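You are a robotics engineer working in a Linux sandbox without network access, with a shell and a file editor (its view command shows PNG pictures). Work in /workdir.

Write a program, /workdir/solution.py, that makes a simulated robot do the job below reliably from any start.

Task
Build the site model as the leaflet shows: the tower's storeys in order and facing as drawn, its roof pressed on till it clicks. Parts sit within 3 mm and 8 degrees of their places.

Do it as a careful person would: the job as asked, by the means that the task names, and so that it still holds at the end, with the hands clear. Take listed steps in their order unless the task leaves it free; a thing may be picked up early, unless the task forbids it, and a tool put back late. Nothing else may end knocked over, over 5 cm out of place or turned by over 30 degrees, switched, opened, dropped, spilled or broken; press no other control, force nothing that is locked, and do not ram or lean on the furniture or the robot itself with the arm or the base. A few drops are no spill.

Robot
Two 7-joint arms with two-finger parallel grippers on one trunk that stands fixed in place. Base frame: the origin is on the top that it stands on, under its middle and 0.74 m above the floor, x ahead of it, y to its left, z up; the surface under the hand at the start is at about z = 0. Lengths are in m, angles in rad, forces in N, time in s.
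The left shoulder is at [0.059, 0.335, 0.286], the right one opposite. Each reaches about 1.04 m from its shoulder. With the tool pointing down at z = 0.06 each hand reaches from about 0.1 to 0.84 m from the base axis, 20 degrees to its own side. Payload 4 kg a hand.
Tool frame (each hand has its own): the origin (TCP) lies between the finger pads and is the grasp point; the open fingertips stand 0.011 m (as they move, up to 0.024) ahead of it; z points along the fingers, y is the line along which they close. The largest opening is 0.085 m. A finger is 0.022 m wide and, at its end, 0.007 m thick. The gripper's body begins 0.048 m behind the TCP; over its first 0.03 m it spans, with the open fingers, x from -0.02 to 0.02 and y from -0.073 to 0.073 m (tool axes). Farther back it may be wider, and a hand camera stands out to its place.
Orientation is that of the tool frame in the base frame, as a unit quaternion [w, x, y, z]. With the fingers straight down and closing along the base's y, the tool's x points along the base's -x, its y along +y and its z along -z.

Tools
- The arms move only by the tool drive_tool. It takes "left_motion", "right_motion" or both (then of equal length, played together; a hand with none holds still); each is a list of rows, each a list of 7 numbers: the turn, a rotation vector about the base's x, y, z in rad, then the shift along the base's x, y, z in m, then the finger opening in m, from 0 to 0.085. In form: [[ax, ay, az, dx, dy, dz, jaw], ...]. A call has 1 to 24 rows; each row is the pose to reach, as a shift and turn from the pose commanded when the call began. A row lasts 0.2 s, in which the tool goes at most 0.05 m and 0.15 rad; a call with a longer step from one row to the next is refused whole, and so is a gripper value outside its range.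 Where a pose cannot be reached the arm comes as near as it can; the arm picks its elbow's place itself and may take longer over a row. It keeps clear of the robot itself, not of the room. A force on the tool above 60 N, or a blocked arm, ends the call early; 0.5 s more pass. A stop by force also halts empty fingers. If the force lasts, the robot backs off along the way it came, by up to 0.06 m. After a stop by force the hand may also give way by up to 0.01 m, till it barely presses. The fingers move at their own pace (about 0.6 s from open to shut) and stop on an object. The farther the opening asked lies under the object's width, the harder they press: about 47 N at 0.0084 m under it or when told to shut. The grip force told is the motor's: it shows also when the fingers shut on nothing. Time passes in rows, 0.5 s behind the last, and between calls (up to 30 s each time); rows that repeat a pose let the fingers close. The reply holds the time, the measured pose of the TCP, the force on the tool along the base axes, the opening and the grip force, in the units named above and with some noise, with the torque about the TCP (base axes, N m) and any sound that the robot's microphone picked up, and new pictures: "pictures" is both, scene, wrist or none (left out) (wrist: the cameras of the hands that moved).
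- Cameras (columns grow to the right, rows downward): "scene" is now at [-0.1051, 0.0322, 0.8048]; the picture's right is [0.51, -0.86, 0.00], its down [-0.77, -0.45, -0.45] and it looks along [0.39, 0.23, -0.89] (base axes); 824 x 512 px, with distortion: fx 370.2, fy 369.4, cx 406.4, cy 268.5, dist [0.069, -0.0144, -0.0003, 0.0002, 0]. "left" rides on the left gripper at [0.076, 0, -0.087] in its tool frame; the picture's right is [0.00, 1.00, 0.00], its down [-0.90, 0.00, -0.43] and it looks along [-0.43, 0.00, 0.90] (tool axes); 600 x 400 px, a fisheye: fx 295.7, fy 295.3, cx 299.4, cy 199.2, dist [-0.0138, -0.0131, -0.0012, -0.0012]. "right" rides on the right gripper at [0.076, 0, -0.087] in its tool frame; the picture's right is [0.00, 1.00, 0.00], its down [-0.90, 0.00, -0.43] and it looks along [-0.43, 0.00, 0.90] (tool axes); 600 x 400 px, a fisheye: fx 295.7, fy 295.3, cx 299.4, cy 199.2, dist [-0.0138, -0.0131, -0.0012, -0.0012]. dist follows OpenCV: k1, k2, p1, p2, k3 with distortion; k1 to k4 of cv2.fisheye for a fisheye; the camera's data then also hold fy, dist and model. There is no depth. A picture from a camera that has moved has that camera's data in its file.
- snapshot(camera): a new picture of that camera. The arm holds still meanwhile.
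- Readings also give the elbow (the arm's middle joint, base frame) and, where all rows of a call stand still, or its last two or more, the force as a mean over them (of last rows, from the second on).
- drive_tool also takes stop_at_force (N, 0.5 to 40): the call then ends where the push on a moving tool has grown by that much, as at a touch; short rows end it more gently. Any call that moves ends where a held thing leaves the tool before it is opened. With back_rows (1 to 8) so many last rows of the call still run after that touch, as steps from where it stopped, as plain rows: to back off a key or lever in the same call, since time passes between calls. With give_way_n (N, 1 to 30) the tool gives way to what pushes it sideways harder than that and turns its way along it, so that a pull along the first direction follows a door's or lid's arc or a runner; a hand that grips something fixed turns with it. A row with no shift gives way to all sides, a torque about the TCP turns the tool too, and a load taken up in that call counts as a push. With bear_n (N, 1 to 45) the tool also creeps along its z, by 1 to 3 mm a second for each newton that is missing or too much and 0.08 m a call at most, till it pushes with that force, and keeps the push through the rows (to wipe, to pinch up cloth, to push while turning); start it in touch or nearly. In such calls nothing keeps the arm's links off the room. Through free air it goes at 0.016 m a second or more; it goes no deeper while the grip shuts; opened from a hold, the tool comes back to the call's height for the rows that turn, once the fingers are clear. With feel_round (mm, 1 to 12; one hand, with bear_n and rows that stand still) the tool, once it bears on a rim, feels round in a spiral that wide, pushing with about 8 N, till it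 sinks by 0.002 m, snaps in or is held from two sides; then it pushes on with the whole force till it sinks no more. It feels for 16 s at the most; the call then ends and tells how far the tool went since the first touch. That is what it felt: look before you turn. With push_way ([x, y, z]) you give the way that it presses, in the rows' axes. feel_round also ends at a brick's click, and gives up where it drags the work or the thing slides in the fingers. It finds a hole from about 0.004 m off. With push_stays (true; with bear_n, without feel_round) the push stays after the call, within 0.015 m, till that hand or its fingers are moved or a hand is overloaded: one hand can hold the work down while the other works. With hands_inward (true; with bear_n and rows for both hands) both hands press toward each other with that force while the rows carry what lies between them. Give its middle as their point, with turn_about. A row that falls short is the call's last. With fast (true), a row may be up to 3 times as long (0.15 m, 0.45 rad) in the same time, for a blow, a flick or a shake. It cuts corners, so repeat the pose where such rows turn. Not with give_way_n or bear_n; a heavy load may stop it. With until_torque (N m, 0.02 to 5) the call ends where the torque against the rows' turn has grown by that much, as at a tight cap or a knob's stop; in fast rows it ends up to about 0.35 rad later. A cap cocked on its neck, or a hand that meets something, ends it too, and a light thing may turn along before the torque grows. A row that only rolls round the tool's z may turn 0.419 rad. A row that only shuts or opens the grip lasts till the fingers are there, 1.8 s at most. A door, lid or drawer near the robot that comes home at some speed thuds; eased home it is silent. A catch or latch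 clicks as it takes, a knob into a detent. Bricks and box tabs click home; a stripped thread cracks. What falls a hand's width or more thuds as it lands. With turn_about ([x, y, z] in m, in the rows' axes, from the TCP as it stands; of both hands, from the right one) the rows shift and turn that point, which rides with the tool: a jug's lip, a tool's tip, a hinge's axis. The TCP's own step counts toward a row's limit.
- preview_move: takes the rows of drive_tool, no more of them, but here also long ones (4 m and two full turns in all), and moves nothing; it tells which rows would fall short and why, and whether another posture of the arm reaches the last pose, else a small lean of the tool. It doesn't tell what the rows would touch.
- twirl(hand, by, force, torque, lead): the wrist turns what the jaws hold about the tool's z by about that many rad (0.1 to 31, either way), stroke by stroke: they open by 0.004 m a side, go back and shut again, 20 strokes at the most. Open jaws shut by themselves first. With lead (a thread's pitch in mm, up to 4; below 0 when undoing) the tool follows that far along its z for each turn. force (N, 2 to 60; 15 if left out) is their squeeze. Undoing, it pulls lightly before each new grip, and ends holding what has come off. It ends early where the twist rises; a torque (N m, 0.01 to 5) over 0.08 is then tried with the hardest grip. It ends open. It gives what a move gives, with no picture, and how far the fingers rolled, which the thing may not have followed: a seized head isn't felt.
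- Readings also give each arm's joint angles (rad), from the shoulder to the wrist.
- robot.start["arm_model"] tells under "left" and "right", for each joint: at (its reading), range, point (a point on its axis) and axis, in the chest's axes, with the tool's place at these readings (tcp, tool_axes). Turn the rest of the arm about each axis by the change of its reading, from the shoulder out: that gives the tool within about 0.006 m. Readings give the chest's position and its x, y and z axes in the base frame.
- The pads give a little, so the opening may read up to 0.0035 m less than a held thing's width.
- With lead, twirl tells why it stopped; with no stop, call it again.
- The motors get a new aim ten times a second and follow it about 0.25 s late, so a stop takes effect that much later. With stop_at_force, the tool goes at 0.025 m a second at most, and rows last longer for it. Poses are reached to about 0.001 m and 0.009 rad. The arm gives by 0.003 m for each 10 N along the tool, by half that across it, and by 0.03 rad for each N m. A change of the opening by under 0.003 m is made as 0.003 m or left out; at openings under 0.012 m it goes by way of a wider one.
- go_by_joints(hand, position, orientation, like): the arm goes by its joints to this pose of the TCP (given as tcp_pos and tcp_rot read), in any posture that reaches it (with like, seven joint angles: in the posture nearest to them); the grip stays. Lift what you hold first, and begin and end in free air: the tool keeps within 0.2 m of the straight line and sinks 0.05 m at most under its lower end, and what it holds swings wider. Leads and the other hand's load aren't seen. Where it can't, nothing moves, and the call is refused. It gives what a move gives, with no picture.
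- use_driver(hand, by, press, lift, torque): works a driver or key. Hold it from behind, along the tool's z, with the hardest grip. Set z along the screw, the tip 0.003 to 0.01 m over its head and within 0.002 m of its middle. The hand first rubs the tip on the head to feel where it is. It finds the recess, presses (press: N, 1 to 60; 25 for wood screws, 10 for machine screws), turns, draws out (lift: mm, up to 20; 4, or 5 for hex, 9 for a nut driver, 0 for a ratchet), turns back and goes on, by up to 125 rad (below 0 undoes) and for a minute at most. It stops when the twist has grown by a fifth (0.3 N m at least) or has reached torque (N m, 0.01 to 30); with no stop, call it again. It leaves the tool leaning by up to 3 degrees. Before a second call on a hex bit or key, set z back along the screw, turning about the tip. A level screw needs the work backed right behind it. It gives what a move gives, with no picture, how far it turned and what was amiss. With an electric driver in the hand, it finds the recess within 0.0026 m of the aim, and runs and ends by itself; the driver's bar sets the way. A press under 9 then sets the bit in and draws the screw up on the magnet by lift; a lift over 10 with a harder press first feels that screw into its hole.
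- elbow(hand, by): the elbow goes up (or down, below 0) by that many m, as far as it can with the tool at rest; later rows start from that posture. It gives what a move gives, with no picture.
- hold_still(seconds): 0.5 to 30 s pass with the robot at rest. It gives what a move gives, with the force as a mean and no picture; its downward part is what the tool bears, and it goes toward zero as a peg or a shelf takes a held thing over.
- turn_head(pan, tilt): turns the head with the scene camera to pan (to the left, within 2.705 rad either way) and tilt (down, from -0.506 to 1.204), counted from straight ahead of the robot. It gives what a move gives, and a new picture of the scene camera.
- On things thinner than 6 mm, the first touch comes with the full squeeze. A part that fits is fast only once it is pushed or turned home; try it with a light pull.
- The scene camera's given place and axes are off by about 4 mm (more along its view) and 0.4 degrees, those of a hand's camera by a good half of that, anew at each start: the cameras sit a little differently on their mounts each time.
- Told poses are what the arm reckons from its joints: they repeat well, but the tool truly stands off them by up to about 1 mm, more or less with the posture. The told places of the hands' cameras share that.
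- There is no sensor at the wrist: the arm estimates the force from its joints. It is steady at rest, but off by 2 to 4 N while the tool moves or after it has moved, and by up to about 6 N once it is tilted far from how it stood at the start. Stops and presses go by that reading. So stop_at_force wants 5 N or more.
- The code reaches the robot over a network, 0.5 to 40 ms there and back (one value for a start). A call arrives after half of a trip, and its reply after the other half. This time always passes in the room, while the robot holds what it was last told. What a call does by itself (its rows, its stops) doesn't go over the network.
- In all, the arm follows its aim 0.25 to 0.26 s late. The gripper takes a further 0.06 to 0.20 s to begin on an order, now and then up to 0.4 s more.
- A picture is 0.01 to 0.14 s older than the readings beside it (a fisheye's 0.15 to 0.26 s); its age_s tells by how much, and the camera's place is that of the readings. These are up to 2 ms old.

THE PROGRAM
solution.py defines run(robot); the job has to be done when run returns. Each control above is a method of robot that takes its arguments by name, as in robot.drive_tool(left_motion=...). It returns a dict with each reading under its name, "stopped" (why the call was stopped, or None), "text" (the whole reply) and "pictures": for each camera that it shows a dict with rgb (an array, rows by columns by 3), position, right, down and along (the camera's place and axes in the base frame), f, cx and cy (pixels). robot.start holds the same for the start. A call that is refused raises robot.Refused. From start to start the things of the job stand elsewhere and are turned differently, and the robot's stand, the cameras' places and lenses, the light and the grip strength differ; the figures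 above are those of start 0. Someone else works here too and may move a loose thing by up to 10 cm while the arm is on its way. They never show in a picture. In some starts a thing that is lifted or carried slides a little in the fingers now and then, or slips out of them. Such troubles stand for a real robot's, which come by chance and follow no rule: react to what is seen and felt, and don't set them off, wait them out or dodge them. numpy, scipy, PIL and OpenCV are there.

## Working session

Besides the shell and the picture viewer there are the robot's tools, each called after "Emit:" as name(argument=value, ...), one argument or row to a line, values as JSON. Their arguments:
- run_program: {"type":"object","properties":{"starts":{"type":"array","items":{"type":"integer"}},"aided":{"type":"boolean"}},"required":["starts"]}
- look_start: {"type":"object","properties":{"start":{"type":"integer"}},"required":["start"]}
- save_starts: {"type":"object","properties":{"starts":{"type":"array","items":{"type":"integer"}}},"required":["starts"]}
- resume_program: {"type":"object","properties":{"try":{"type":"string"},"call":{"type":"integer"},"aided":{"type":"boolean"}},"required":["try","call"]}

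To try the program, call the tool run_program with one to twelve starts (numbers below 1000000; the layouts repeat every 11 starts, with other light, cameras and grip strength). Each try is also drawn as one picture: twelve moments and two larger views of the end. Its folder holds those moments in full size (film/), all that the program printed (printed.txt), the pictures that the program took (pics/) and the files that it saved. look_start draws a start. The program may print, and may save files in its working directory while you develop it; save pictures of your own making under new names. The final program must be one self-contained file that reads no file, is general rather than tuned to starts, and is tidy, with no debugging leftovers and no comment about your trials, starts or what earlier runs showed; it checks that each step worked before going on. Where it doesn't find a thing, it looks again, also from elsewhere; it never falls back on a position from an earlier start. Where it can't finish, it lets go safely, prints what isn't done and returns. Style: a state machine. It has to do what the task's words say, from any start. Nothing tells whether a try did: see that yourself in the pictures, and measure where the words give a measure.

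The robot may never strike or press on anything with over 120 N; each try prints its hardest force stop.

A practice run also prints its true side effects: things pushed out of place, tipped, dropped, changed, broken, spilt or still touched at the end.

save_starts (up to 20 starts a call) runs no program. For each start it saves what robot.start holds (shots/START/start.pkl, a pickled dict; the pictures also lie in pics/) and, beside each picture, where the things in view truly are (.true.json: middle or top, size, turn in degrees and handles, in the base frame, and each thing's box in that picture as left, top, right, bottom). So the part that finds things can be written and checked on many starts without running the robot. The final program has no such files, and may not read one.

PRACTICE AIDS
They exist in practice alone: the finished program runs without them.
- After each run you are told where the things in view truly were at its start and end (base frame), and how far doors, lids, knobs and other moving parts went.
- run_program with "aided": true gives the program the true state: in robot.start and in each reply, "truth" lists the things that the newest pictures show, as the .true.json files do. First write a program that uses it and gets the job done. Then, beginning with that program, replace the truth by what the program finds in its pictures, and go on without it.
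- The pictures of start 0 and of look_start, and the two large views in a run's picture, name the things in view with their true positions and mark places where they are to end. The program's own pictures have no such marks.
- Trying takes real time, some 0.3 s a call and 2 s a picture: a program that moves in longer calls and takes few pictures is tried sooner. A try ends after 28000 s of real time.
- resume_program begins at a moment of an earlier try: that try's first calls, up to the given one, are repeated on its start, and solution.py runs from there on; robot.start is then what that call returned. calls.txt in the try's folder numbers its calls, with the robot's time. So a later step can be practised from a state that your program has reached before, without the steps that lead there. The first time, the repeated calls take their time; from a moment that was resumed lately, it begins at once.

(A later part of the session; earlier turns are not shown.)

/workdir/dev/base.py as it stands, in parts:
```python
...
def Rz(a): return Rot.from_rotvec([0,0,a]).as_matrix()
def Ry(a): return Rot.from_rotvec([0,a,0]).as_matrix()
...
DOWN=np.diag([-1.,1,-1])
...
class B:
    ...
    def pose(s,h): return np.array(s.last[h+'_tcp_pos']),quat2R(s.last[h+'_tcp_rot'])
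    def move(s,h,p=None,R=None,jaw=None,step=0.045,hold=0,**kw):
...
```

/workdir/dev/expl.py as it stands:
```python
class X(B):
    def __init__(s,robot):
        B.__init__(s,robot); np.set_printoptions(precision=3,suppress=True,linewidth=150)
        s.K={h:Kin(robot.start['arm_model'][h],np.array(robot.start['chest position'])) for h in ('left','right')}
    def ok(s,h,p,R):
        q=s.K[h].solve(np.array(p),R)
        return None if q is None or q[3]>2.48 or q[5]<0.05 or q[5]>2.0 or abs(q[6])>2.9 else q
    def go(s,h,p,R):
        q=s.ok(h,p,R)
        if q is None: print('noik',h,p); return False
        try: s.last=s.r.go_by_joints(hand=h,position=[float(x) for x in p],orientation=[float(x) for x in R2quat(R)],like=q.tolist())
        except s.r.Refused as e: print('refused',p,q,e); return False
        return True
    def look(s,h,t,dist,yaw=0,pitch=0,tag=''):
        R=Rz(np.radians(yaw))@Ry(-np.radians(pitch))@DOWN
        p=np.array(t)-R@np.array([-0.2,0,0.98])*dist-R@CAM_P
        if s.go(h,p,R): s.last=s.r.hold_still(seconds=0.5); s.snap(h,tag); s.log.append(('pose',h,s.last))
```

View /workdir/v/a.png

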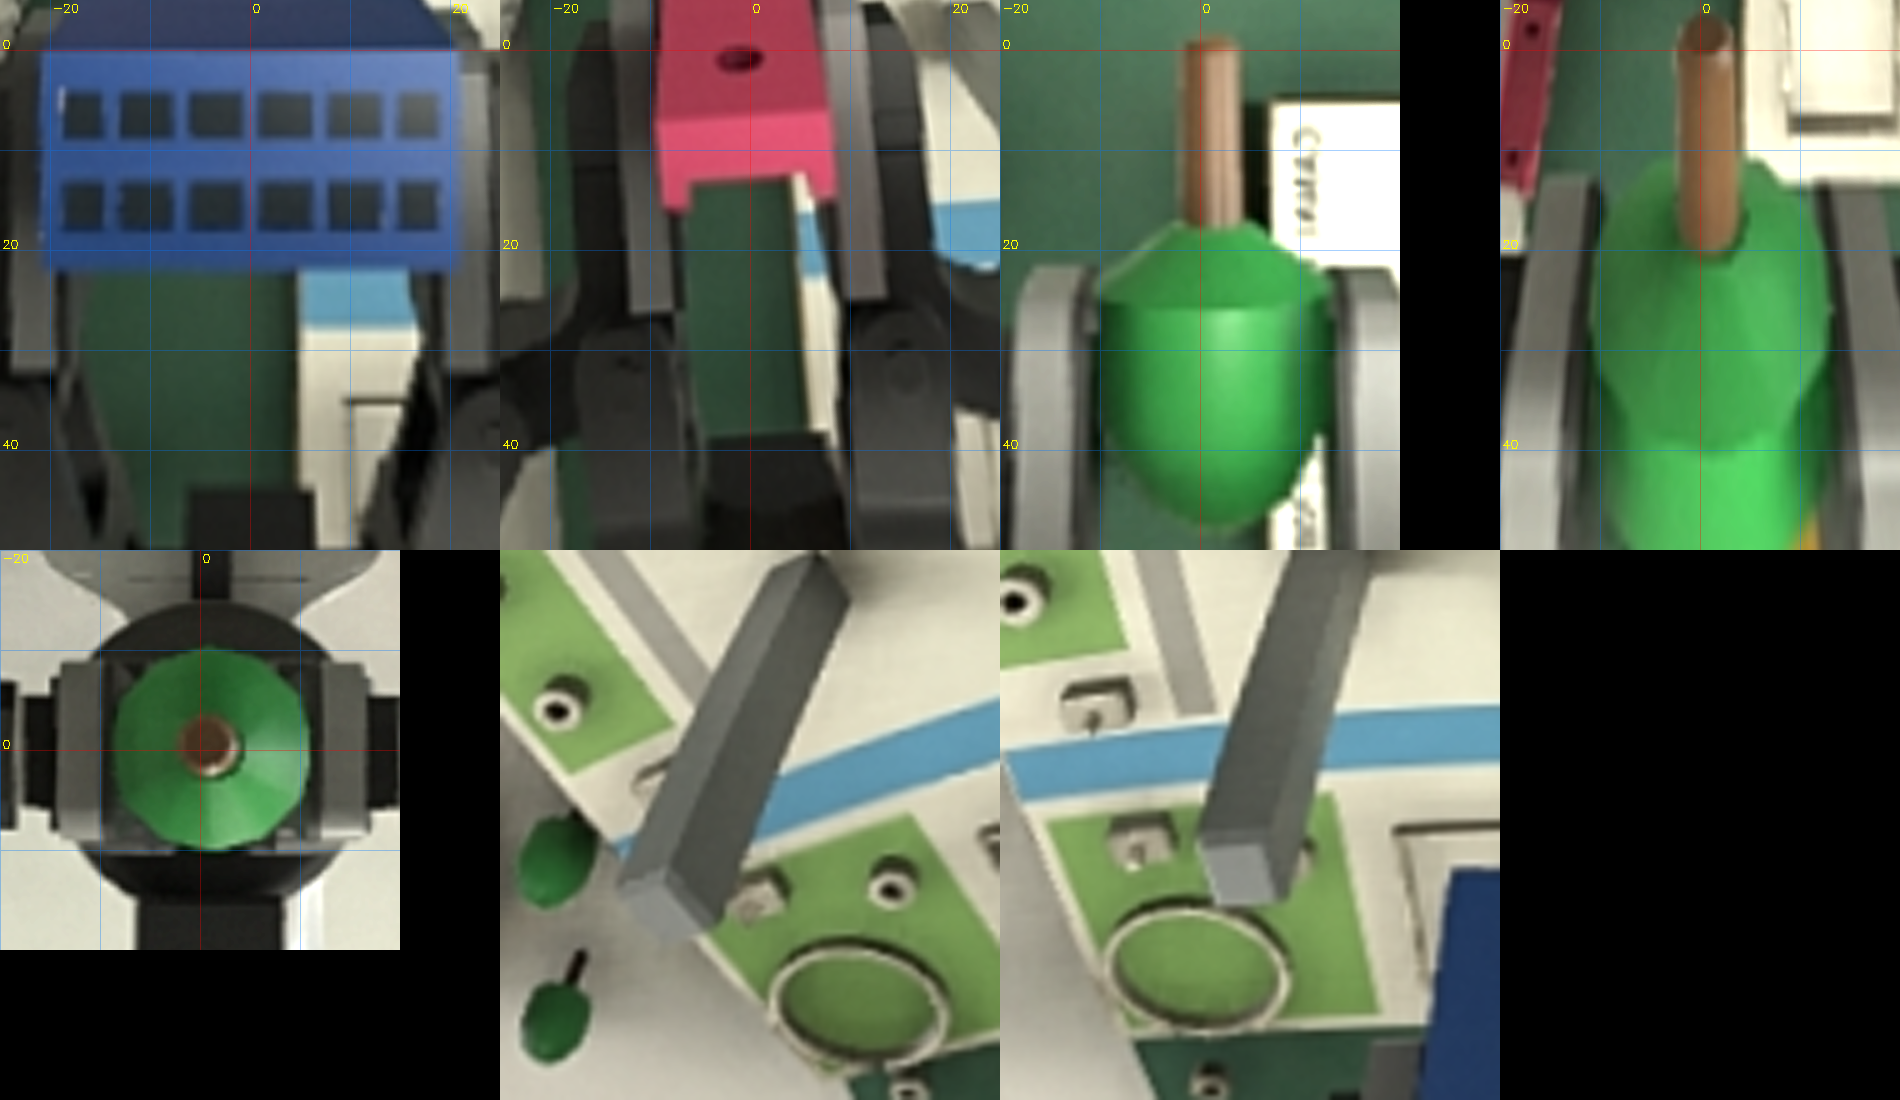

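```bash
cd /workdir
cat dev/base.py dev/kin.py dev/expl.py > solution.py; cat >> solution.py <<'EOF'
def run(robot):
    b=X(robot); h='right'
    b.go('left',[0.36,0.33,0.3],Rz(np.pi)@DOWN)
    def pv(d):
        rows=[[0,0,0,*map(float,np.array(d)*k/24),0.04] for k in range(1,25)]
        t=robot.preview_move(right_motion=rows)['text']; print('   PV',t[:420].replace('\n',' '))
    b.move(h,[0.35,-0.54,0.33],jaw=0.04)
    base=np.array([0.06,-0.33,0])
    for az,tilt in ((-80,45),(-110,45),(70,45)):
        u=np.array([np.cos(np.radians(az)),np.sin(np.radians(az)),0])
        R=Rz(np.radians(az+180))@Ry(-np.radians(tilt))@DOWN
        b.go(h,base+u*0.2+[0,0,0.27],R)
        b.move(h,base+u*0.168+[0,0,0.1],R); print(az,b.last['right_joint angles'])
        pv(-u*0.12)
        b.move(h,base+u*0.2+[0,0,0.27],R)
    R=Rz(np.pi)@DOWN
    b.go(h,[0.2,0.0,0.27],Rz(np.radians(-110))@DOWN); b.move(h,[0.168,0,0.07]); pv([-0.144,0,0])
    b.move(h,[0.06,-0.12,0.1],Rz(np.radians(-90))@Ry(-0.3)@DOWN); print(b.last['right_joint angles']); pv([-0.06,0.12,0])
    b.move(h,[0.2,0.0,0.27])
    R=Rz(np.radians(180))@Ry(-0.5)@DOWN
    b.go(h,[0.3,-0.57,0.27],R); b.move(h,[0.3,-0.57,0.06],R,hold=2)
    def show(tag,p0):
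        r=b.last; p,R1=b.pose(h); print(tag,(p-p0)*1000,np.degrees(Rot.from_matrix(R1@R.T).as_rotvec()),r['right_contact_force'],r.get('right_mean force'),r['time'],r['stopped'])
    p0=np.array([0.3,-0.57,0.06]); show('at',p0)
    for d in ([0.3,0,0],[0.3,0,0],[-0.3,0,0],[-0.3,0,0],[0,0.3,0],[0,-0.3,0],[0,-1,0],[0,0,-5],[0,0,5],[0,0,-10]):
        b.last=robot.drive_tool(right_motion=[[0,0,0,*(np.array(d)*1e-3).tolist(),0.04]]*2); p0=p0+np.array(d)*1e-3; show(d,p0)
    b.last=robot.drive_tool(right_motion=[[0,0,0,0,0,-0.003*k,0.04] for k in range(1,12)],stop_at_force=5); show('touch',p0); 
    p0=b.pose(h)[0]
    for d in ([0,0,0],[0,0,-1],[0,0,-1],[0,0,1],[0,0,1],[0,0,1],[0,0,1],[0,0,1]):
        b.last=robot.drive_tool(right_motion=[[0,0,0,*(np.array(d)*1e-3).tolist(),0.04]]*2); p0=p0+np.array(d)*1e-3; show(d,p0)
    b.move(h,[0.3,-0.57,0.2])
EOF
```

```text
(no output)
```

Emit:
run_program(
  starts=[3],
)

```text
start 3: the program ran to its end; ended at 66 s after 42 calls; force stops 0; side effects: none; picture: runs/009_start3/film.png
truly, at the start (base frame, m): orange storey block middle [0.466, -0.235, 0.016], turned 94.0 degrees; white storey block middle [0.247, -0.12, 0.019], turned 61.0 degrees; teal storey block middle [0.073, -0.155, 0.011], turned 89.0 degrees; white storey block middle [0.477, -0.317, 0.011], turned 78.0 degrees; blue storey block middle [0.202, 0.038, 0.017], turned 79.0 degrees; market hall middle [0.459, -0.421, 0.025], turned -139.0 degrees; planetarium dome middle [0.182, -0.639, 0.025], turned -158.0 degrees; foot bridge middle [0.349, -0.497, 0.017], turned -74.0 degrees; model tree middle [0.074, -0.407, 0.024], turned 118.0 degrees; model tree middle [0.118, -0.218, 0.024], turned 131.0 degrees; model tree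 middle [0.248, -0.474, 0.032], turned 157.0 degrees; tower roof middle [0.421, -0.018, 0.025], turned -120.0 degrees; control board leaflet middle [0.622, -0.075, 0.133], turned -90.0 degrees; site model leaflet middle [0.624, -0.519, 0.133], turned -90.0 degrees; site plate middle [0.286, -0.3, 0.077], turned -90.0 degrees; model kit board middle [0.323, -0.3, 0.009], turned -90.0 degrees
truly, at the end (base frame, m): orange storey block middle [0.466, -0.235, 0.016], turned 94.0 degrees; white storey block middle [0.247, -0.12, 0.019], turned 61.0 degrees; teal storey block middle [0.073, -0.155, 0.011], turned 89.0 degrees; white storey block middle [0.477, -0.317, 0.011], turned 78.0 degrees; blue storey block middle [0.202, 0.038, 0.017], turned 79.0 degrees; market hall middle [0.459, -0.421, 0.025], turned -139.0 degrees; planetarium dome middle [0.182, -0.639, 0.025], turned -158.0 degrees; foot bridge middle [0.349, -0.497, 0.017], turned -74.0 degrees; model tree middle [0.074, -0.407, 0.024], turned 118.0 degrees; model tree middle [0.118, -0.218, 0.024], turned 131.0 degrees; model tree middle [0.248, -0.474, 0.032], turned 157.0 degrees; tower roof middle [0.421, -0.018, 0.025], turned -120.0 degrees; drop off tray middle [0.508, 0.32, 0.03], turned -90.0 degrees; site plate middle [0.286, -0.3, 0.077], turned -90.0 degrees; model kit board middle [0.323, -0.3, 0.009], turned -90.0 degrees; site model leaflet middle [0.624, -0.519, 0.133], turned -90.0 degrees
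t_torque: [0.21, 0.08, -0.03]
left_opening: 0.0853
left_grip_force: 0.0
left_joint angles: [0.07, 0.0, 0.075, 1.885, 0.0, 1.257, 0.007]
left_elbow: [0.0609, 0.335, 0.7071]
ri
   PV right hand would fall short: row 15, 16, 17, 18, 19, 20, 21, 22, 23, 24 (row 15: the arm would meet the robot's body; short by 0.006 m and 0.0 rad; no clear posture reaches the last pose from here)
[1.435, 0.389, -0.168, 2.281, 0.082, 0.773, -0.098]
   PV right hand would fall short: row 14, 15, 16, 17, 18, 19, 20, 21, 22, 23, 24 (row 14: the arm would meet the robot's body; short by 0.004 m and 0.0 rad; no clear posture reaches the last pose from here)
at [ 0.1  0.3 -0.3] [-0.279  0.175 -0.165] [0.8, -1.0, -2.8] [0.96, -1.28, -3.44] 46.4 None
[0.3, 0, 0] [ 1.2  0.3 -0.1] [-0.279  0.175 -0.165] [0.7, -1.2, -2.6] None 47.4 None
[0.3, 0, 0] [ 0.8  0.2 -0.1] [-0.279  0.175 -0.165] [0.8, -1.1, -2.7] None 48.3 None
[-0.3, 0, 0] [ 1.1  0.2 -0.1] [-0.279  0.175 -0.165] [0.8, -1.4, -2.8] None 49.2 None
[-0.3, 0, 0] [ 0.7  0.2 -0.4] [-0.279  0.175 -0.165] [1.4, -1.0, -2.7] None 50.1 None
[0, 0.3, 0] [ 0.6  0.  -0.6] [-0.279  0.175 -0.165] [1.3, -1.1, -2.6] None 51.1 None
[0, -0.3, 0] [ 0.6  0.2 -0.5] [-0.279  0.175 -0.165] [1.4, -1.1, -2.6] None 52.0 None
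[0, -1, 0] [ 0.7  0.  -0.4] [-0.279  0.175 -0.165] [0.8, -1.4, -2.4] None 52.9 None
[0, 0, -5] [ 0.2  0.1 -0.3] [-0.279  0.314 -0.165] [0.2, -1.4, -3.1] None 53.9 None
[0, 0, 5] [ 0.4 -0.1  0.1] [-0.279  0.175 -0.165] [0.3, -1.3, -3.1] None 54.8 None
[0, 0, -10] [ 0.6 -0.1  0. ] [-0.279  0.175 -0.165] [0.7, -1.6, -2.4] None 55.7 None
touch [  0.7   0.5 -16.6] [-0.168  0.175 -0.194] [0.3, -1.6, -1.4] None 57.7 stopped in row 7 (right hand): the force on the tool changed by as much as was asked; the commanded pose now lies on the row's line, as far along as the tool got
[0, 0, 0] [ 0.  -0.1  0. ] [-0.279  0.175 -0.165] [0.3, -1.7, -1.7] [0.31, -1.66, -1.64] 58.6 None
[0, 0, -1] [ 0.1 -0.1  0.9] [-0.139  0.175 -0.083] [0.1, -1.5, 0.9] None 59.5 None
[0, 0, -1] [ 0.1 -0.2  1.9] [-0.139  0.175 -0.083] [-0.2, -1.7, 3.2] None 60.5 None
[0, 0, 1] [ 0.1 -0.2  0.9] [-0.139  0.175 -0.083] [-0.1, -1.7, 1.3] None 61.4 None
[0, 0, 1] [ 0.1 -0.1  0. ] [-0.168  0.175 -0.194] [0.2, -1.5, -1.5] None 62.3 None
[0, 0, 1] [ 0.1 -0.1 -0.3] [-0.279  0.175 -0.165] [0.3, -1.8, -2.1] None 63.2 None
[0, 0, 1] [-0.1 -0.3 -0.2] [-0.279  0.175 -0.165] [0.0, -1.7, -2.6] None 64.2 None
[0, 0, 1] [ 0.1 -0.3 -0.2] [-0.279  0.175 -0.165] [0.2, -1.6, -1.9] None 65.1 None
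```

```bash
cd /workdir; cat $(ls -d runs/*_start3 | tail -1)/printed.txt | cut -c1-450 | head -16
```

```text
-80 [-1.375, 0.695, 0.037, 2.063, -0.016, 1.176, 0.03]
   PV right hand would fall short: row 19, 20, 21, 22, 23, 24 (row 19: the arm would meet the robot's body; short by 0.006 m and 0.0 rad; no clear posture reaches the last pose from here)
-110 [-1.89, 0.691, 0.051, 2.063, -0.021, 1.178, 0.033]
   PV right hand would fall short: row 19, 20, 21, 22, 23, 24 (row 19: the arm would meet the robot's body; short by 0.004 m and 0.0 rad; no clear posture reaches the last pose from here)
refused [ 0.128 -0.142  0.27 ] [1.219 0.401 0.    1.797 0.002 1.729 0.003] it found no way there; nothing moved
short right [ 0.117 -0.172  0.1  ] [ 0.03  -0.411  0.218] time: 26.6
left_tcp_pos: [0.3601, 0.3302, 0.3002]
left_tcp_rot: [0.0, 1.0, -0.001, 0.001]
left_contact_force: [1.6, -2.4, 1.7]
left_torque: [0.22, 0.06, -0.03]
left_opening: 0.0853
left_grip_force: 0.1
left_joint angles: [0.07, 0.0, 0.075, 1.885, 0.0, 1.257, 0.009]
left_elbow: [0.0609, 0.335, 0.7071
70 [-1.431, 0.246, -0.267, 2.297, 0.215, 1.388, 0.073]
   PV every row is in reach
```

```bash
cd /workdir; ls -la . dev runs | head -80; cat dev/base.py dev/kin.py dev/cam.py
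```

```text
.:
total 44
drwxr-xr-x  8 agent agent 4096 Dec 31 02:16 .
drwxr-xr-x 22 root  root  4096 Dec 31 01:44 ..
drwxr-xr-x  2 agent agent 4096 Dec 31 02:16 dev
drwxr-xr-x  2 agent agent 4096 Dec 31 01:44 pics
drwxr-xr-x  9 agent agent 4096 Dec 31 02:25 runs
drwxr-xr-x 42 agent agent 4096 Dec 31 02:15 shots
-rw-r--r--  1 agent agent 6390 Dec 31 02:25 solution.py
drwxr-xr-x  3 agent agent 4096 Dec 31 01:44 start0
drwxr-xr-x  2 agent agent 4096 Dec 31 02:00 v

dev:
total 128028
drwxr-xr-x 2 agent agent     4096 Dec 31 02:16 .
drwxr-xr-x 8 agent agent     4096 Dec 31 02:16 ..
-rw-r--r-- 1 agent agent     1686 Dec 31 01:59 base.py
-rw-r--r-- 1 agent agent      559 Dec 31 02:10 cal.pkl
-rw-r--r-- 1 agent agent     3074 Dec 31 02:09 cam.py
-rw-r--r-- 1 agent agent      992 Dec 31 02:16 expl.py
-rw-r--r-- 1 agent agent     1735 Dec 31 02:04 kin.py
-rw-r--r-- 1 agent agent     3427 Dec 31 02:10 meas.py
-rw-r--r-- 1 agent agent 44649643 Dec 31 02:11 partcams.pkl
-rw-r--r-- 1 agent agent 86412730 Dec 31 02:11 platecams.pkl

runs:
total 36
drwxr-xr-x 9 agent agent 4096 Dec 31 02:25 .
drwxr-xr-x 8 agent agent 4096 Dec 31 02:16 ..
drwxr-xr-x 3 agent agent 4096 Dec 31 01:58 002_start1
drwxr-xr-x 4 agent agent 4096 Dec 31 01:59 003_start3
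drwxr-xr-x 4 agent agent 4096 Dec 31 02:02 004_start4
drwxr-xr-x 4 agent agent 4096 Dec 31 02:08 005_start11
drwxr-xr-x 4 agent agent 4096 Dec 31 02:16 007_start64
drwxr-xr-x 4 agent agent 4096 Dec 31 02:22 008_start64
drwxr-xr-x 4 agent agent 4096 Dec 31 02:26 009_start3
import numpy as np, cv2, pickle
from scipy.spatial.transform import Rotation as Rot
def quat2R(q): return Rot.from_quat([q[1],q[2],q[3],q[0]]).as_matrix()
def R2quat(R):
    q=Rot.from_matrix(R).as_quat(); return [q[3],q[0],q[1],q[2]]
def Rz(a): return Rot.from_rotvec([0,0,a]).as_matrix()
def Ry(a): return Rot.from_rotvec([0,a,0]).as_matrix()
def Rx(a): return Rot.from_rotvec([a,0,0]).as_matrix()
DOWN=np.diag([-1.,1,-1])
CAM_P=np.array([0.076,0,-0.087]); CAM_A=np.array([-0.43,0,0.9028]); 
class B:
    def __init__(s,robot): s.r=robot; s.last=robot.start; s.jaw={'left':0.085,'right':0.085}; s.log=[]
    def pose(s,h): return np.array(s.last[h+'_tcp_pos']),quat2R(s.last[h+'_tcp_rot'])
    def move(s,h,p=None,R=None,jaw=None,step=0.045,hold=0,**kw):
        p0,R0=s.pose(h)
        if p is None: p=p0
        if R is None: R=R0
        if jaw is not None: s.jaw[h]=jaw
        d=np.array(p)-p0; w=Rot.from_matrix(R@R0.T).as_rotvec()
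        n=max(1,int(np.ceil(max(np.linalg.norm(d)/step,np.linalg.norm(w)/0.14))))
        done=0
        while done<n:
            m=min(24-hold,n-done)
            rows=[[*map(float,w*k/n),*map(float,d*k/n),s.jaw[h]] for k in range(1,m+1)]
            rows+= [rows[-1]]*hold
            s.last=s.r.drive_tool(**{h+'_motion':rows},**kw); done+=m
            if s.last['stopped']: print('STOP',s.last['stopped']); break
        p1,R1=s.pose(h)
        e=np.linalg.norm(p1-p); 
        if e>0.003: print('short',h,np.round(p,3),np.round(p1,3),s.last['text'][:300])
        return s.last
    def snap(s,c,tag=''):
        r=s.r.snapshot(camera=c); s.log.append((tag,c,r)); return r
    def save(s,name='log.pkl'): pickle.dump(s.log,open(name,'wb'))
class Kin:
    def __init__(s, model, chest):
        s.at=np.array(model['at']); s.lim=np.array(model['range'])
        s.pt=np.array(model['point'])+chest; s.ax=np.array(model['axis']); s.ax/=np.linalg.norm(s.ax,axis=1)[:,None]
        s.tcp=np.array(model['tcp'])+chest; s.R0=Rot.from_matrix(np.array(model['tool_axes']).T).as_matrix()
        s.K=np.array([[[0,-a[2],a[1]],[a[2],0,-a[0]],[-a[1],a[0],0]] for a in s.ax]); s.K2=s.K@s.K
    def fk(s,q):
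        q=np.atleast_2d(q); n=len(q); d=q-s.at
        R=np.tile(np.eye(3),(n,1,1)); t=np.zeros((n,3)); P=np.zeros((n,7,3)); A=np.zeros((n,7,3))
        for i in range(7):
            P[:,i]=R@s.pt[i]+t; A[:,i]=R@s.ax[i]
            R=R@(np.eye(3)+np.sin(d[:,i,None,None])*s.K[i]+(1-np.cos(d[:,i,None,None]))*s.K2[i])
            t=P[:,i]-R@s.pt[i]
        return R@s.tcp+t, R@s.R0, P, A
    def ik(s,p,R,q,it=25,fix=2):
        q=np.atleast_2d(q).copy()
        for _ in range(it):
            p1,R1,P,A=s.fk(q)
            e=np.hstack([p-p1,0.3*Rot.from_matrix(R@R1.transpose(0,2,1)).as_rotvec()])
            J=np.concatenate([np.cross(A,p1[:,None]-P),0.3*A],2).transpose(0,2,1)
            J[:,:,fix]=0
            dq=(J.transpose(0,2,1)@np.linalg.solve(J@J.transpose(0,2,1)+1e-4*np.eye(6),e[...,None]))[...,0]
            q+=dq/np.maximum(1,np.abs(dq).max(1)/0.4)[:,None]
        q=(q+np.pi)%(2*np.pi)-np.pi
        return q,np.linalg.norm(e,axis=1)
    def solve(s,p,R,q3=0):
        w=p-0.31*R[:,2]; az=np.arctan2(w[1]-s.pt[0][1],w[0]-s.pt[0][0])
        q=np.array([[az*s.ax[0][2],0.6,q3,1.6,0,1.0,a] for a in (-2,0,2)])
        q,e=s.ik(p,R,q,40)
        ok=(e<1e-3)&(q[:,5]>0)&(q[:,3]>0)&(np.abs(q[:,4])<2.2)
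        if not ok.any(): return None
        return q[ok][0]
import numpy as np, cv2, json, pickle
def load(path):
    c=json.load(open(path+'.json')); c['rgb']=cv2.imread(path+'.png')[:,:,::-1].copy(); return c
def proj(c,P):
    P=np.asarray(P,float); A=np.array([c['right'],c['down'],c['along']]); q=(P-np.array(c['position']))@A.T
    d=np.array(c['dist'],float)
    if c['model']=='fisheye':
        r=np.hypot(q[...,0],q[...,1])+1e-12; t=np.arctan2(r,q[...,2]); t2=t*t
        td=t*(1+t2*(d[0]+t2*(d[1]+t2*(d[2]+t2*d[3]))))
        x=q[...,0]/r*td; y=q[...,1]/r*td
        x=np.where(t>1.35,1e3,x)
    else:
        x=q[...,0]/q[...,2]; y=q[...,1]/q[...,2]; r2=x*x+y*y; k=1+r2*(d[0]+r2*(d[1]+r2*d[4]))
        x,y=x*k+2*d[2]*x*y+d[3]*(r2+2*x*x), y*k+d[2]*(r2+2*y*y)+2*d[3]*x*y
    return np.stack([c['f']*x+c['cx'],c['fy']*y+c['cy']],-1)
def rays(c,uv):
    uv=np.asarray(uv,float); d=np.array(c['dist'],float)
    x=(uv[...,0]-c['cx'])/c['f']; y=(uv[...,1]-c['cy'])/c['fy']
    if c['model']=='fisheye':
        td=np.hypot(x,y)+1e-12; t=td.copy()
        for _ in range(10):
            t2=t*t; t=td/(1+t2*(d[0]+t2*(d[1]+t2*(d[2]+t2*d[3]))))
        q=np.stack([x/td*np.sin(t),y/td*np.sin(t),np.cos(t)],-1)
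    else:
        x0,y0=x,y
        for _ in range(10):
            r2=x*x+y*y; k=1+r2*(d[0]+r2*(d[1]+r2*d[4]))
            x,y=(x0-2*d[2]*x*y-d[3]*(r2+2*x*x))/k,(y0-d[2]*(r2+2*y*y)-2*d[3]*x*y)/k
        q=np.stack([x,y,np.ones_like(x)],-1); q/=np.linalg.norm(q,axis=-1,keepdims=True)
    return q@np.array([c['right'],c['down'],c['along']])
def tri(obs):
    A=np.zeros((3,3)); b=np.zeros(3)
    for c,uv in obs:
        d=rays(c,uv); M=np.eye(3)-np.outer(d,d); A+=M; b+=M@np.array(c['position'])
    return np.linalg.solve(A,b)
def onz(c,uv,z):
    d=rays(c,uv); p=np.array(c['position']); return p+d*((z-p[2])/d[...,2])[...,None]
def warp(c,o,u,v,w,h,res):
    i,j=np.meshgrid(np.arange(int(w/res))*res,np.arange(int(h/res))*res)
    P=np.array(o)+i[...,None]*np.array(u)+j[...,None]*np.array(v)
    m=proj(c,P).astype(np.float32)
    return cv2.remap(c['rgb'],m[...,0],m[...,1],cv2.INTER_CUBIC)
def ortho(c,x0,x1,y0,y1,z,res):
    # up = +x, left = +y
    return warp(c,[x1,y1,z],[0,-1,0],[-1,0,0],y1-y0,x1-x0,res)
def wr(n,im): cv2.imwrite('/workdir/v/'+n+'.png',np.ascontiguousarray(im[:,:,::-1]))
def grid(im,x0,y0,res,step=0.01,sx=1,sy=1,gain=1.0):
    im=np.clip(im.astype(float)*gain,0,255).astype(np.uint8).copy(); H,W=im.shape[:2]; ov=im.copy()
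    for k in range(-100,100):
        u=int(round((k*step-x0)/res*sx)); v=int(round((k*step-y0)/res*sy))
        if 0<=u<W:
            cv2.line(ov,(u,0),(u,H),(255,0,0) if k%5==0 else (0,120,255),1)
            if k%2==0: cv2.putText(im,str(round(k*step*1000)),(u+2,12),0,0.4,(255,255,0),1); cv2.putText(ov,str(round(k*step*1000)),(u+2,12),0,0.4,(255,255,0),1)
        if 0<=v<H:
            cv2.line(ov,(0,v),(W,v),(255,0,0) if k%5==0 else (0,120,255),1)
            if k%2==0: cv2.putText(im,str(round(k*step*1000)),(2,v-2),0,0.4,(255,255,0),1); cv2.putText(ov,str(round(k*step*1000)),(2,v-2),0,0.4,(255,255,0),1)
    return cv2.addWeighted(im,0.65,ov,0.35,0)
```

```bash
cd /workdir; cat dev/expl.py dev/meas.py; cat shots/0/pics/000_scene.true.json | head -80
```

```text
class X(B):
    def __init__(s,robot):
        B.__init__(s,robot); np.set_printoptions(precision=3,suppress=True,linewidth=150)
        s.K={h:Kin(robot.start['arm_model'][h],np.array(robot.start['chest position'])) for h in ('left','right')}
    def ok(s,h,p,R):
        q=s.K[h].solve(np.array(p),R)
        return None if q is None or q[3]>2.48 or q[5]<0.05 or q[5]>2.0 or abs(q[6])>2.9 else q
    def go(s,h,p,R):
        q=s.ok(h,p,R)
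        if q is None: print('noik',h,p); return False
        try: s.last=s.r.go_by_joints(hand=h,position=[float(x) for x in p],orientation=[float(x) for x in R2quat(R)],like=q.tolist())
        except s.r.Refused as e: print('refused',p,q,e); return False
        return True
    def look(s,h,t,dist,yaw=0,pitch=0,tag=''):
        R=Rz(np.radians(yaw))@Ry(-np.radians(pitch))@DOWN
        p=np.array(t)-R@np.array([-0.2,0,0.98])*dist-R@CAM_P
        if s.go(h,p,R): s.last=s.r.hold_still(seconds=0.5); s.snap(h,tag); s.log.append(('pose',h,s.last))
import sys; sys.path.insert(0,'/workdir/dev')
from cam import *
from base import *
from scipy.optimize import least_squares
np.set_printoptions(precision=2,suppress=True,linewidth=170)
def corr(c,x):
    # x: mount error in camera axes (mm, mrad)
    A=np.array([c['right'],c['down'],c['along']]); U,_,V=np.linalg.svd(A); A=U@V
    d=dict(c); d['position']=np.array(c['position'])+A.T@x[:3]*1e-3
    A=Rot.from_rotvec(x[3:6]*1e-3).as_matrix().T@A
    d['right'],d['down'],d['along']=A; return d
def seg(a,b,n,m=0.08):
    a=np.array(a,float);b=np.array(b,float); s=np.linspace(m,1-m,n)[:,None]
    return np.hstack([a+(b-a)*s,np.tile((b-a)/np.linalg.norm(b-a),(n,1))])
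def rect(x0,x1,y0,y1,z,n=14):
    c=[(x0,y0,z),(x1,y0,z),(x1,y1,z),(x0,y1,z)]
    return np.vstack([seg(c[i],c[(i+1)%4],n) for i in range(4)])
def circ(x,y,z,r,n=24):
    a=np.arange(n)*2*np.pi/n
    return np.c_[x+r*np.cos(a),y+r*np.sin(a),z+0*a,-np.sin(a),np.cos(a),0*a]
def measure(c,P,T,rng,thr=8):
    if 'fl' not in c: c['fl']=cv2.GaussianBlur(c['rgb'].astype(np.float32),(0,0),0.6)
    u=proj(c,P); t=proj(c,P+T*1e-4)-u; t/=np.linalg.norm(t,axis=1)[:,None]+1e-12; n=np.c_[t[:,1],-t[:,0]]
    s=np.arange(-rng-1.5,rng+1.51,0.5)
    pr=0
    for k in (-1,0,1):
        m=(u[:,None]+s[None,:,None]*n[:,None]+k*t[:,None]).astype(np.float32)
        pr=pr+cv2.remap(c['fl'],m[...,0],m[...,1],cv2.INTER_CUBIC)/3
    g=np.linalg.norm(pr[:,4:]-pr[:,:-4],axis=2); s=s[2:-2]
    pk=(g[:,1:-1]>=g[:,:-2])&(g[:,1:-1]>=g[:,2:])
    sc=g[:,1:-1]*pk*np.exp(-0.5*(s[1:-1]/rng)**2); i=sc.argmax(1)+1; r=np.arange(len(u))
    a,b,d=g[r,i-1],g[r,i],g[r,i+1]; off=s[i]+0.25*(a-d)/np.minimum(a-2*b+d,-1e-6)
    ok=(sc.max(1)>thr)&(u[:,1]>6)&(u[:,1]<370)&(np.hypot(u[:,0]-300,u[:,1]-200)<285)&~((u[:,1]>235)&(np.abs(u[:,0]-300)>85))
    return u+n*off[:,None],n,ok
def fit(fun,x0,cams,ranges,scale=0.3,prior=None,vis=None,thr=8):
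    # fun(x,k)->(cam,P,T)
    x=np.array(x0,float)
    for rg in ranges:
        obs=[]
        for k in range(len(cams)):
            c,P,T=fun(x,k); c['fl']=cams[k].setdefault('fl',cv2.GaussianBlur(c['rgb'].astype(np.float32),(0,0),0.6))
            u,n,ok=measure(c,P,T,rg,thr)
            if vis: ok&=vis(x,k,c,P)
            obs.append((u,n,ok))
        def res(x):
            o=[]
            for k,(u,n,ok) in enumerate(obs):
                c,P,T=fun(x,k); o.append(((proj(c,P[ok])-u[ok])*n[ok]).sum(1))
            o.append((x-np.array(x0))*(0.01 if prior is None else prior))
            return np.concatenate(o)
        r=least_squares(res,x,loss='cauchy',f_scale=max(scale,rg/6),max_nfev=15); x=r.x
    return x,np.median(np.abs(r.fun)),obs
def show(c,P,z=4,box=None,gain=1.5):
    u=proj(c,P)
    if box is None: box=(*np.maximum(u.min(0)-12,0).astype(int),*(u.max(0)+12).astype(int))
    im=cv2.resize(np.clip(c['rgb'][box[1]:box[3],box[0]:box[2]]*float(gain),0,255).astype(np.uint8),None,fx=z,fy=z,interpolation=cv2.INTER_CUBIC)
    for p in (u-box[:2]+0.5)*z-0.5: cv2.circle(im,(int(p[0]*16),int(p[1]*16)),16,(255,0,255),-1,cv2.LINE_AA,4)
    return im
def tile(ims,n):
    H=max(i.shape[0] for i in ims);W=max(i.shape[1] for i in ims)
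    ims=[np.pad(i,((0,H-i.shape[0]),(0,W-i.shape[1]),(0,0))) for i in ims]; ims+=[ims[0]*0]*(-len(ims)%n)
    return np.vstack([np.hstack(ims[k:k+n]) for k in range(0,len(ims),n)])
def getpics(path,tags):
    return [r['pictures'][c] for t,c,r in pickle.load(open(path,'rb')) if t in tags]
{"time_s": 0.0, "things": [{"name": "orange storey block", "centre": [0.454, 0.495, 0.018], "size": [0.058, 0.058, 0.022], "yaw": -25.0, "tilt": 11, "foot_top_z": [0.0, 0.036], "box": [350, 153, 379, 179]}, {"name": "white storey block", "centre": [0.038, 0.484, 0.011], "size": [0.058, 0.042, 0.022], "yaw": 36.0, "tilt": 0, "foot_top_z": [0.0, 0.022], "box": [258, 274, 281, 301]}, {"name": "teal storey block", "centre": [0.14, 0.466, 0.011], "size": [0.058, 0.042, 0.022], "yaw": -33.0, "tilt": 0, "foot_top_z": [0.0, 0.022]}, {"name": "white storey block", "centre": [0.292, 0.484, 0.019], "size": [0.058, 0.042, 0.022], "yaw": 8.0, "tilt": 0, "foot_top_z": [0.008, 0.03], "box": [319, 196, 347, 223]}, {"name": "blue storey block", "centre": [0.358, 0.645, 0.017], "size": [0.058, 0.042, 0.022], "yaw": -61.0, "tilt": 9, "foot_top_z": [0.0, 0.033], "box": [294, 158, 312, 177]}, {"name": "market hall", "centre": [0.419, 0.177, 0.027], "size": [0.058, 0.036, 0.037], "yaw": 14.0, "tilt": 0, "foot_top_z": [0.008, 0.045], "box": [452, 208, 472, 237]}, {"name": "planetarium dome", "centre": [0.181, -0.014, 0.026], "size": [0.05, 0.05, 0.041], "yaw": -174.0, "tilt": 13, "foot_top_z": [-0.001, 0.052], "box": [480, 327, 505, 352]}, {"name": "foot bridge", "centre": [0.414, 0.329, 0.017], "size": [0.07, 0.018, 0.017], "yaw": -85.0, "tilt": 0, "foot_top_z": [0.008, 0.025], "box": [395, 193, 423, 210]}, {"name": "model tree", "centre": [0.218, 0.095, 0.032], "size": [0.024, 0.024, 0.048], "yaw": -82.0, "tilt":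 0, "foot_top_z": [0.008, 0.056], "box": [450, 294, 461, 305]}, {"name": "model tree", "centre": [0.111, 0.169, 0.024], "size": [0.024, 0.024, 0.048], "yaw": 159.0, "tilt": 0, "foot_top_z": [0.0, 0.048], "box": [397, 318, 408, 330]}, {"name": "model tree", "centre": [0.158, 0.088, 0.024], "size": [0.024, 0.024, 0.048], "yaw": 121.0, "tilt": 0, "foot_top_z": [0.0, 0.048], "box": [440, 318, 451, 331]}, {"name": "tower roof", "centre": [0.229, 0.621, 0.025], "size": [0.034, 0.03, 0.034], "yaw": 172.0, "tilt": 0, "foot_top_z": [0.008, 0.042]}, {"name": "site model leaflet", "centre": [0.602, 0.044, 0.133], "size": [0.42, 0.193, 0.265], "yaw": -88.0, "tilt": 0, "foot_top_z": [0.0, 0.265], "box": [450, 63, 701, 259]}, {"name": "control board leaflet", "centre": [0.622, 0.525, 0.133], "size": [0.42, 0.193, 0.265], "yaw": -90.0, "tilt": 0, "foot_top_z": [0.0, 0.265], "box": [309, 2, 474, 178]}, {"name": "site plate", "centre": [0.286, 0.3, 0.077], "size": [0.24, 0.16, 0.138], "yaw": -90.0, "tilt": 0, "foot_top_z": [0.008, 0.146], "box": [333, 190, 451, 291]}, {"name": "model kit board", "centre": [0.323, 0.3, 0.009], "size": [0.66, 0.25, 0.017], "yaw": -90.0, "tilt": 0, "foot_top_z": [0.0, 0.017], "box": [282, 152, 542, 334]}]}
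```

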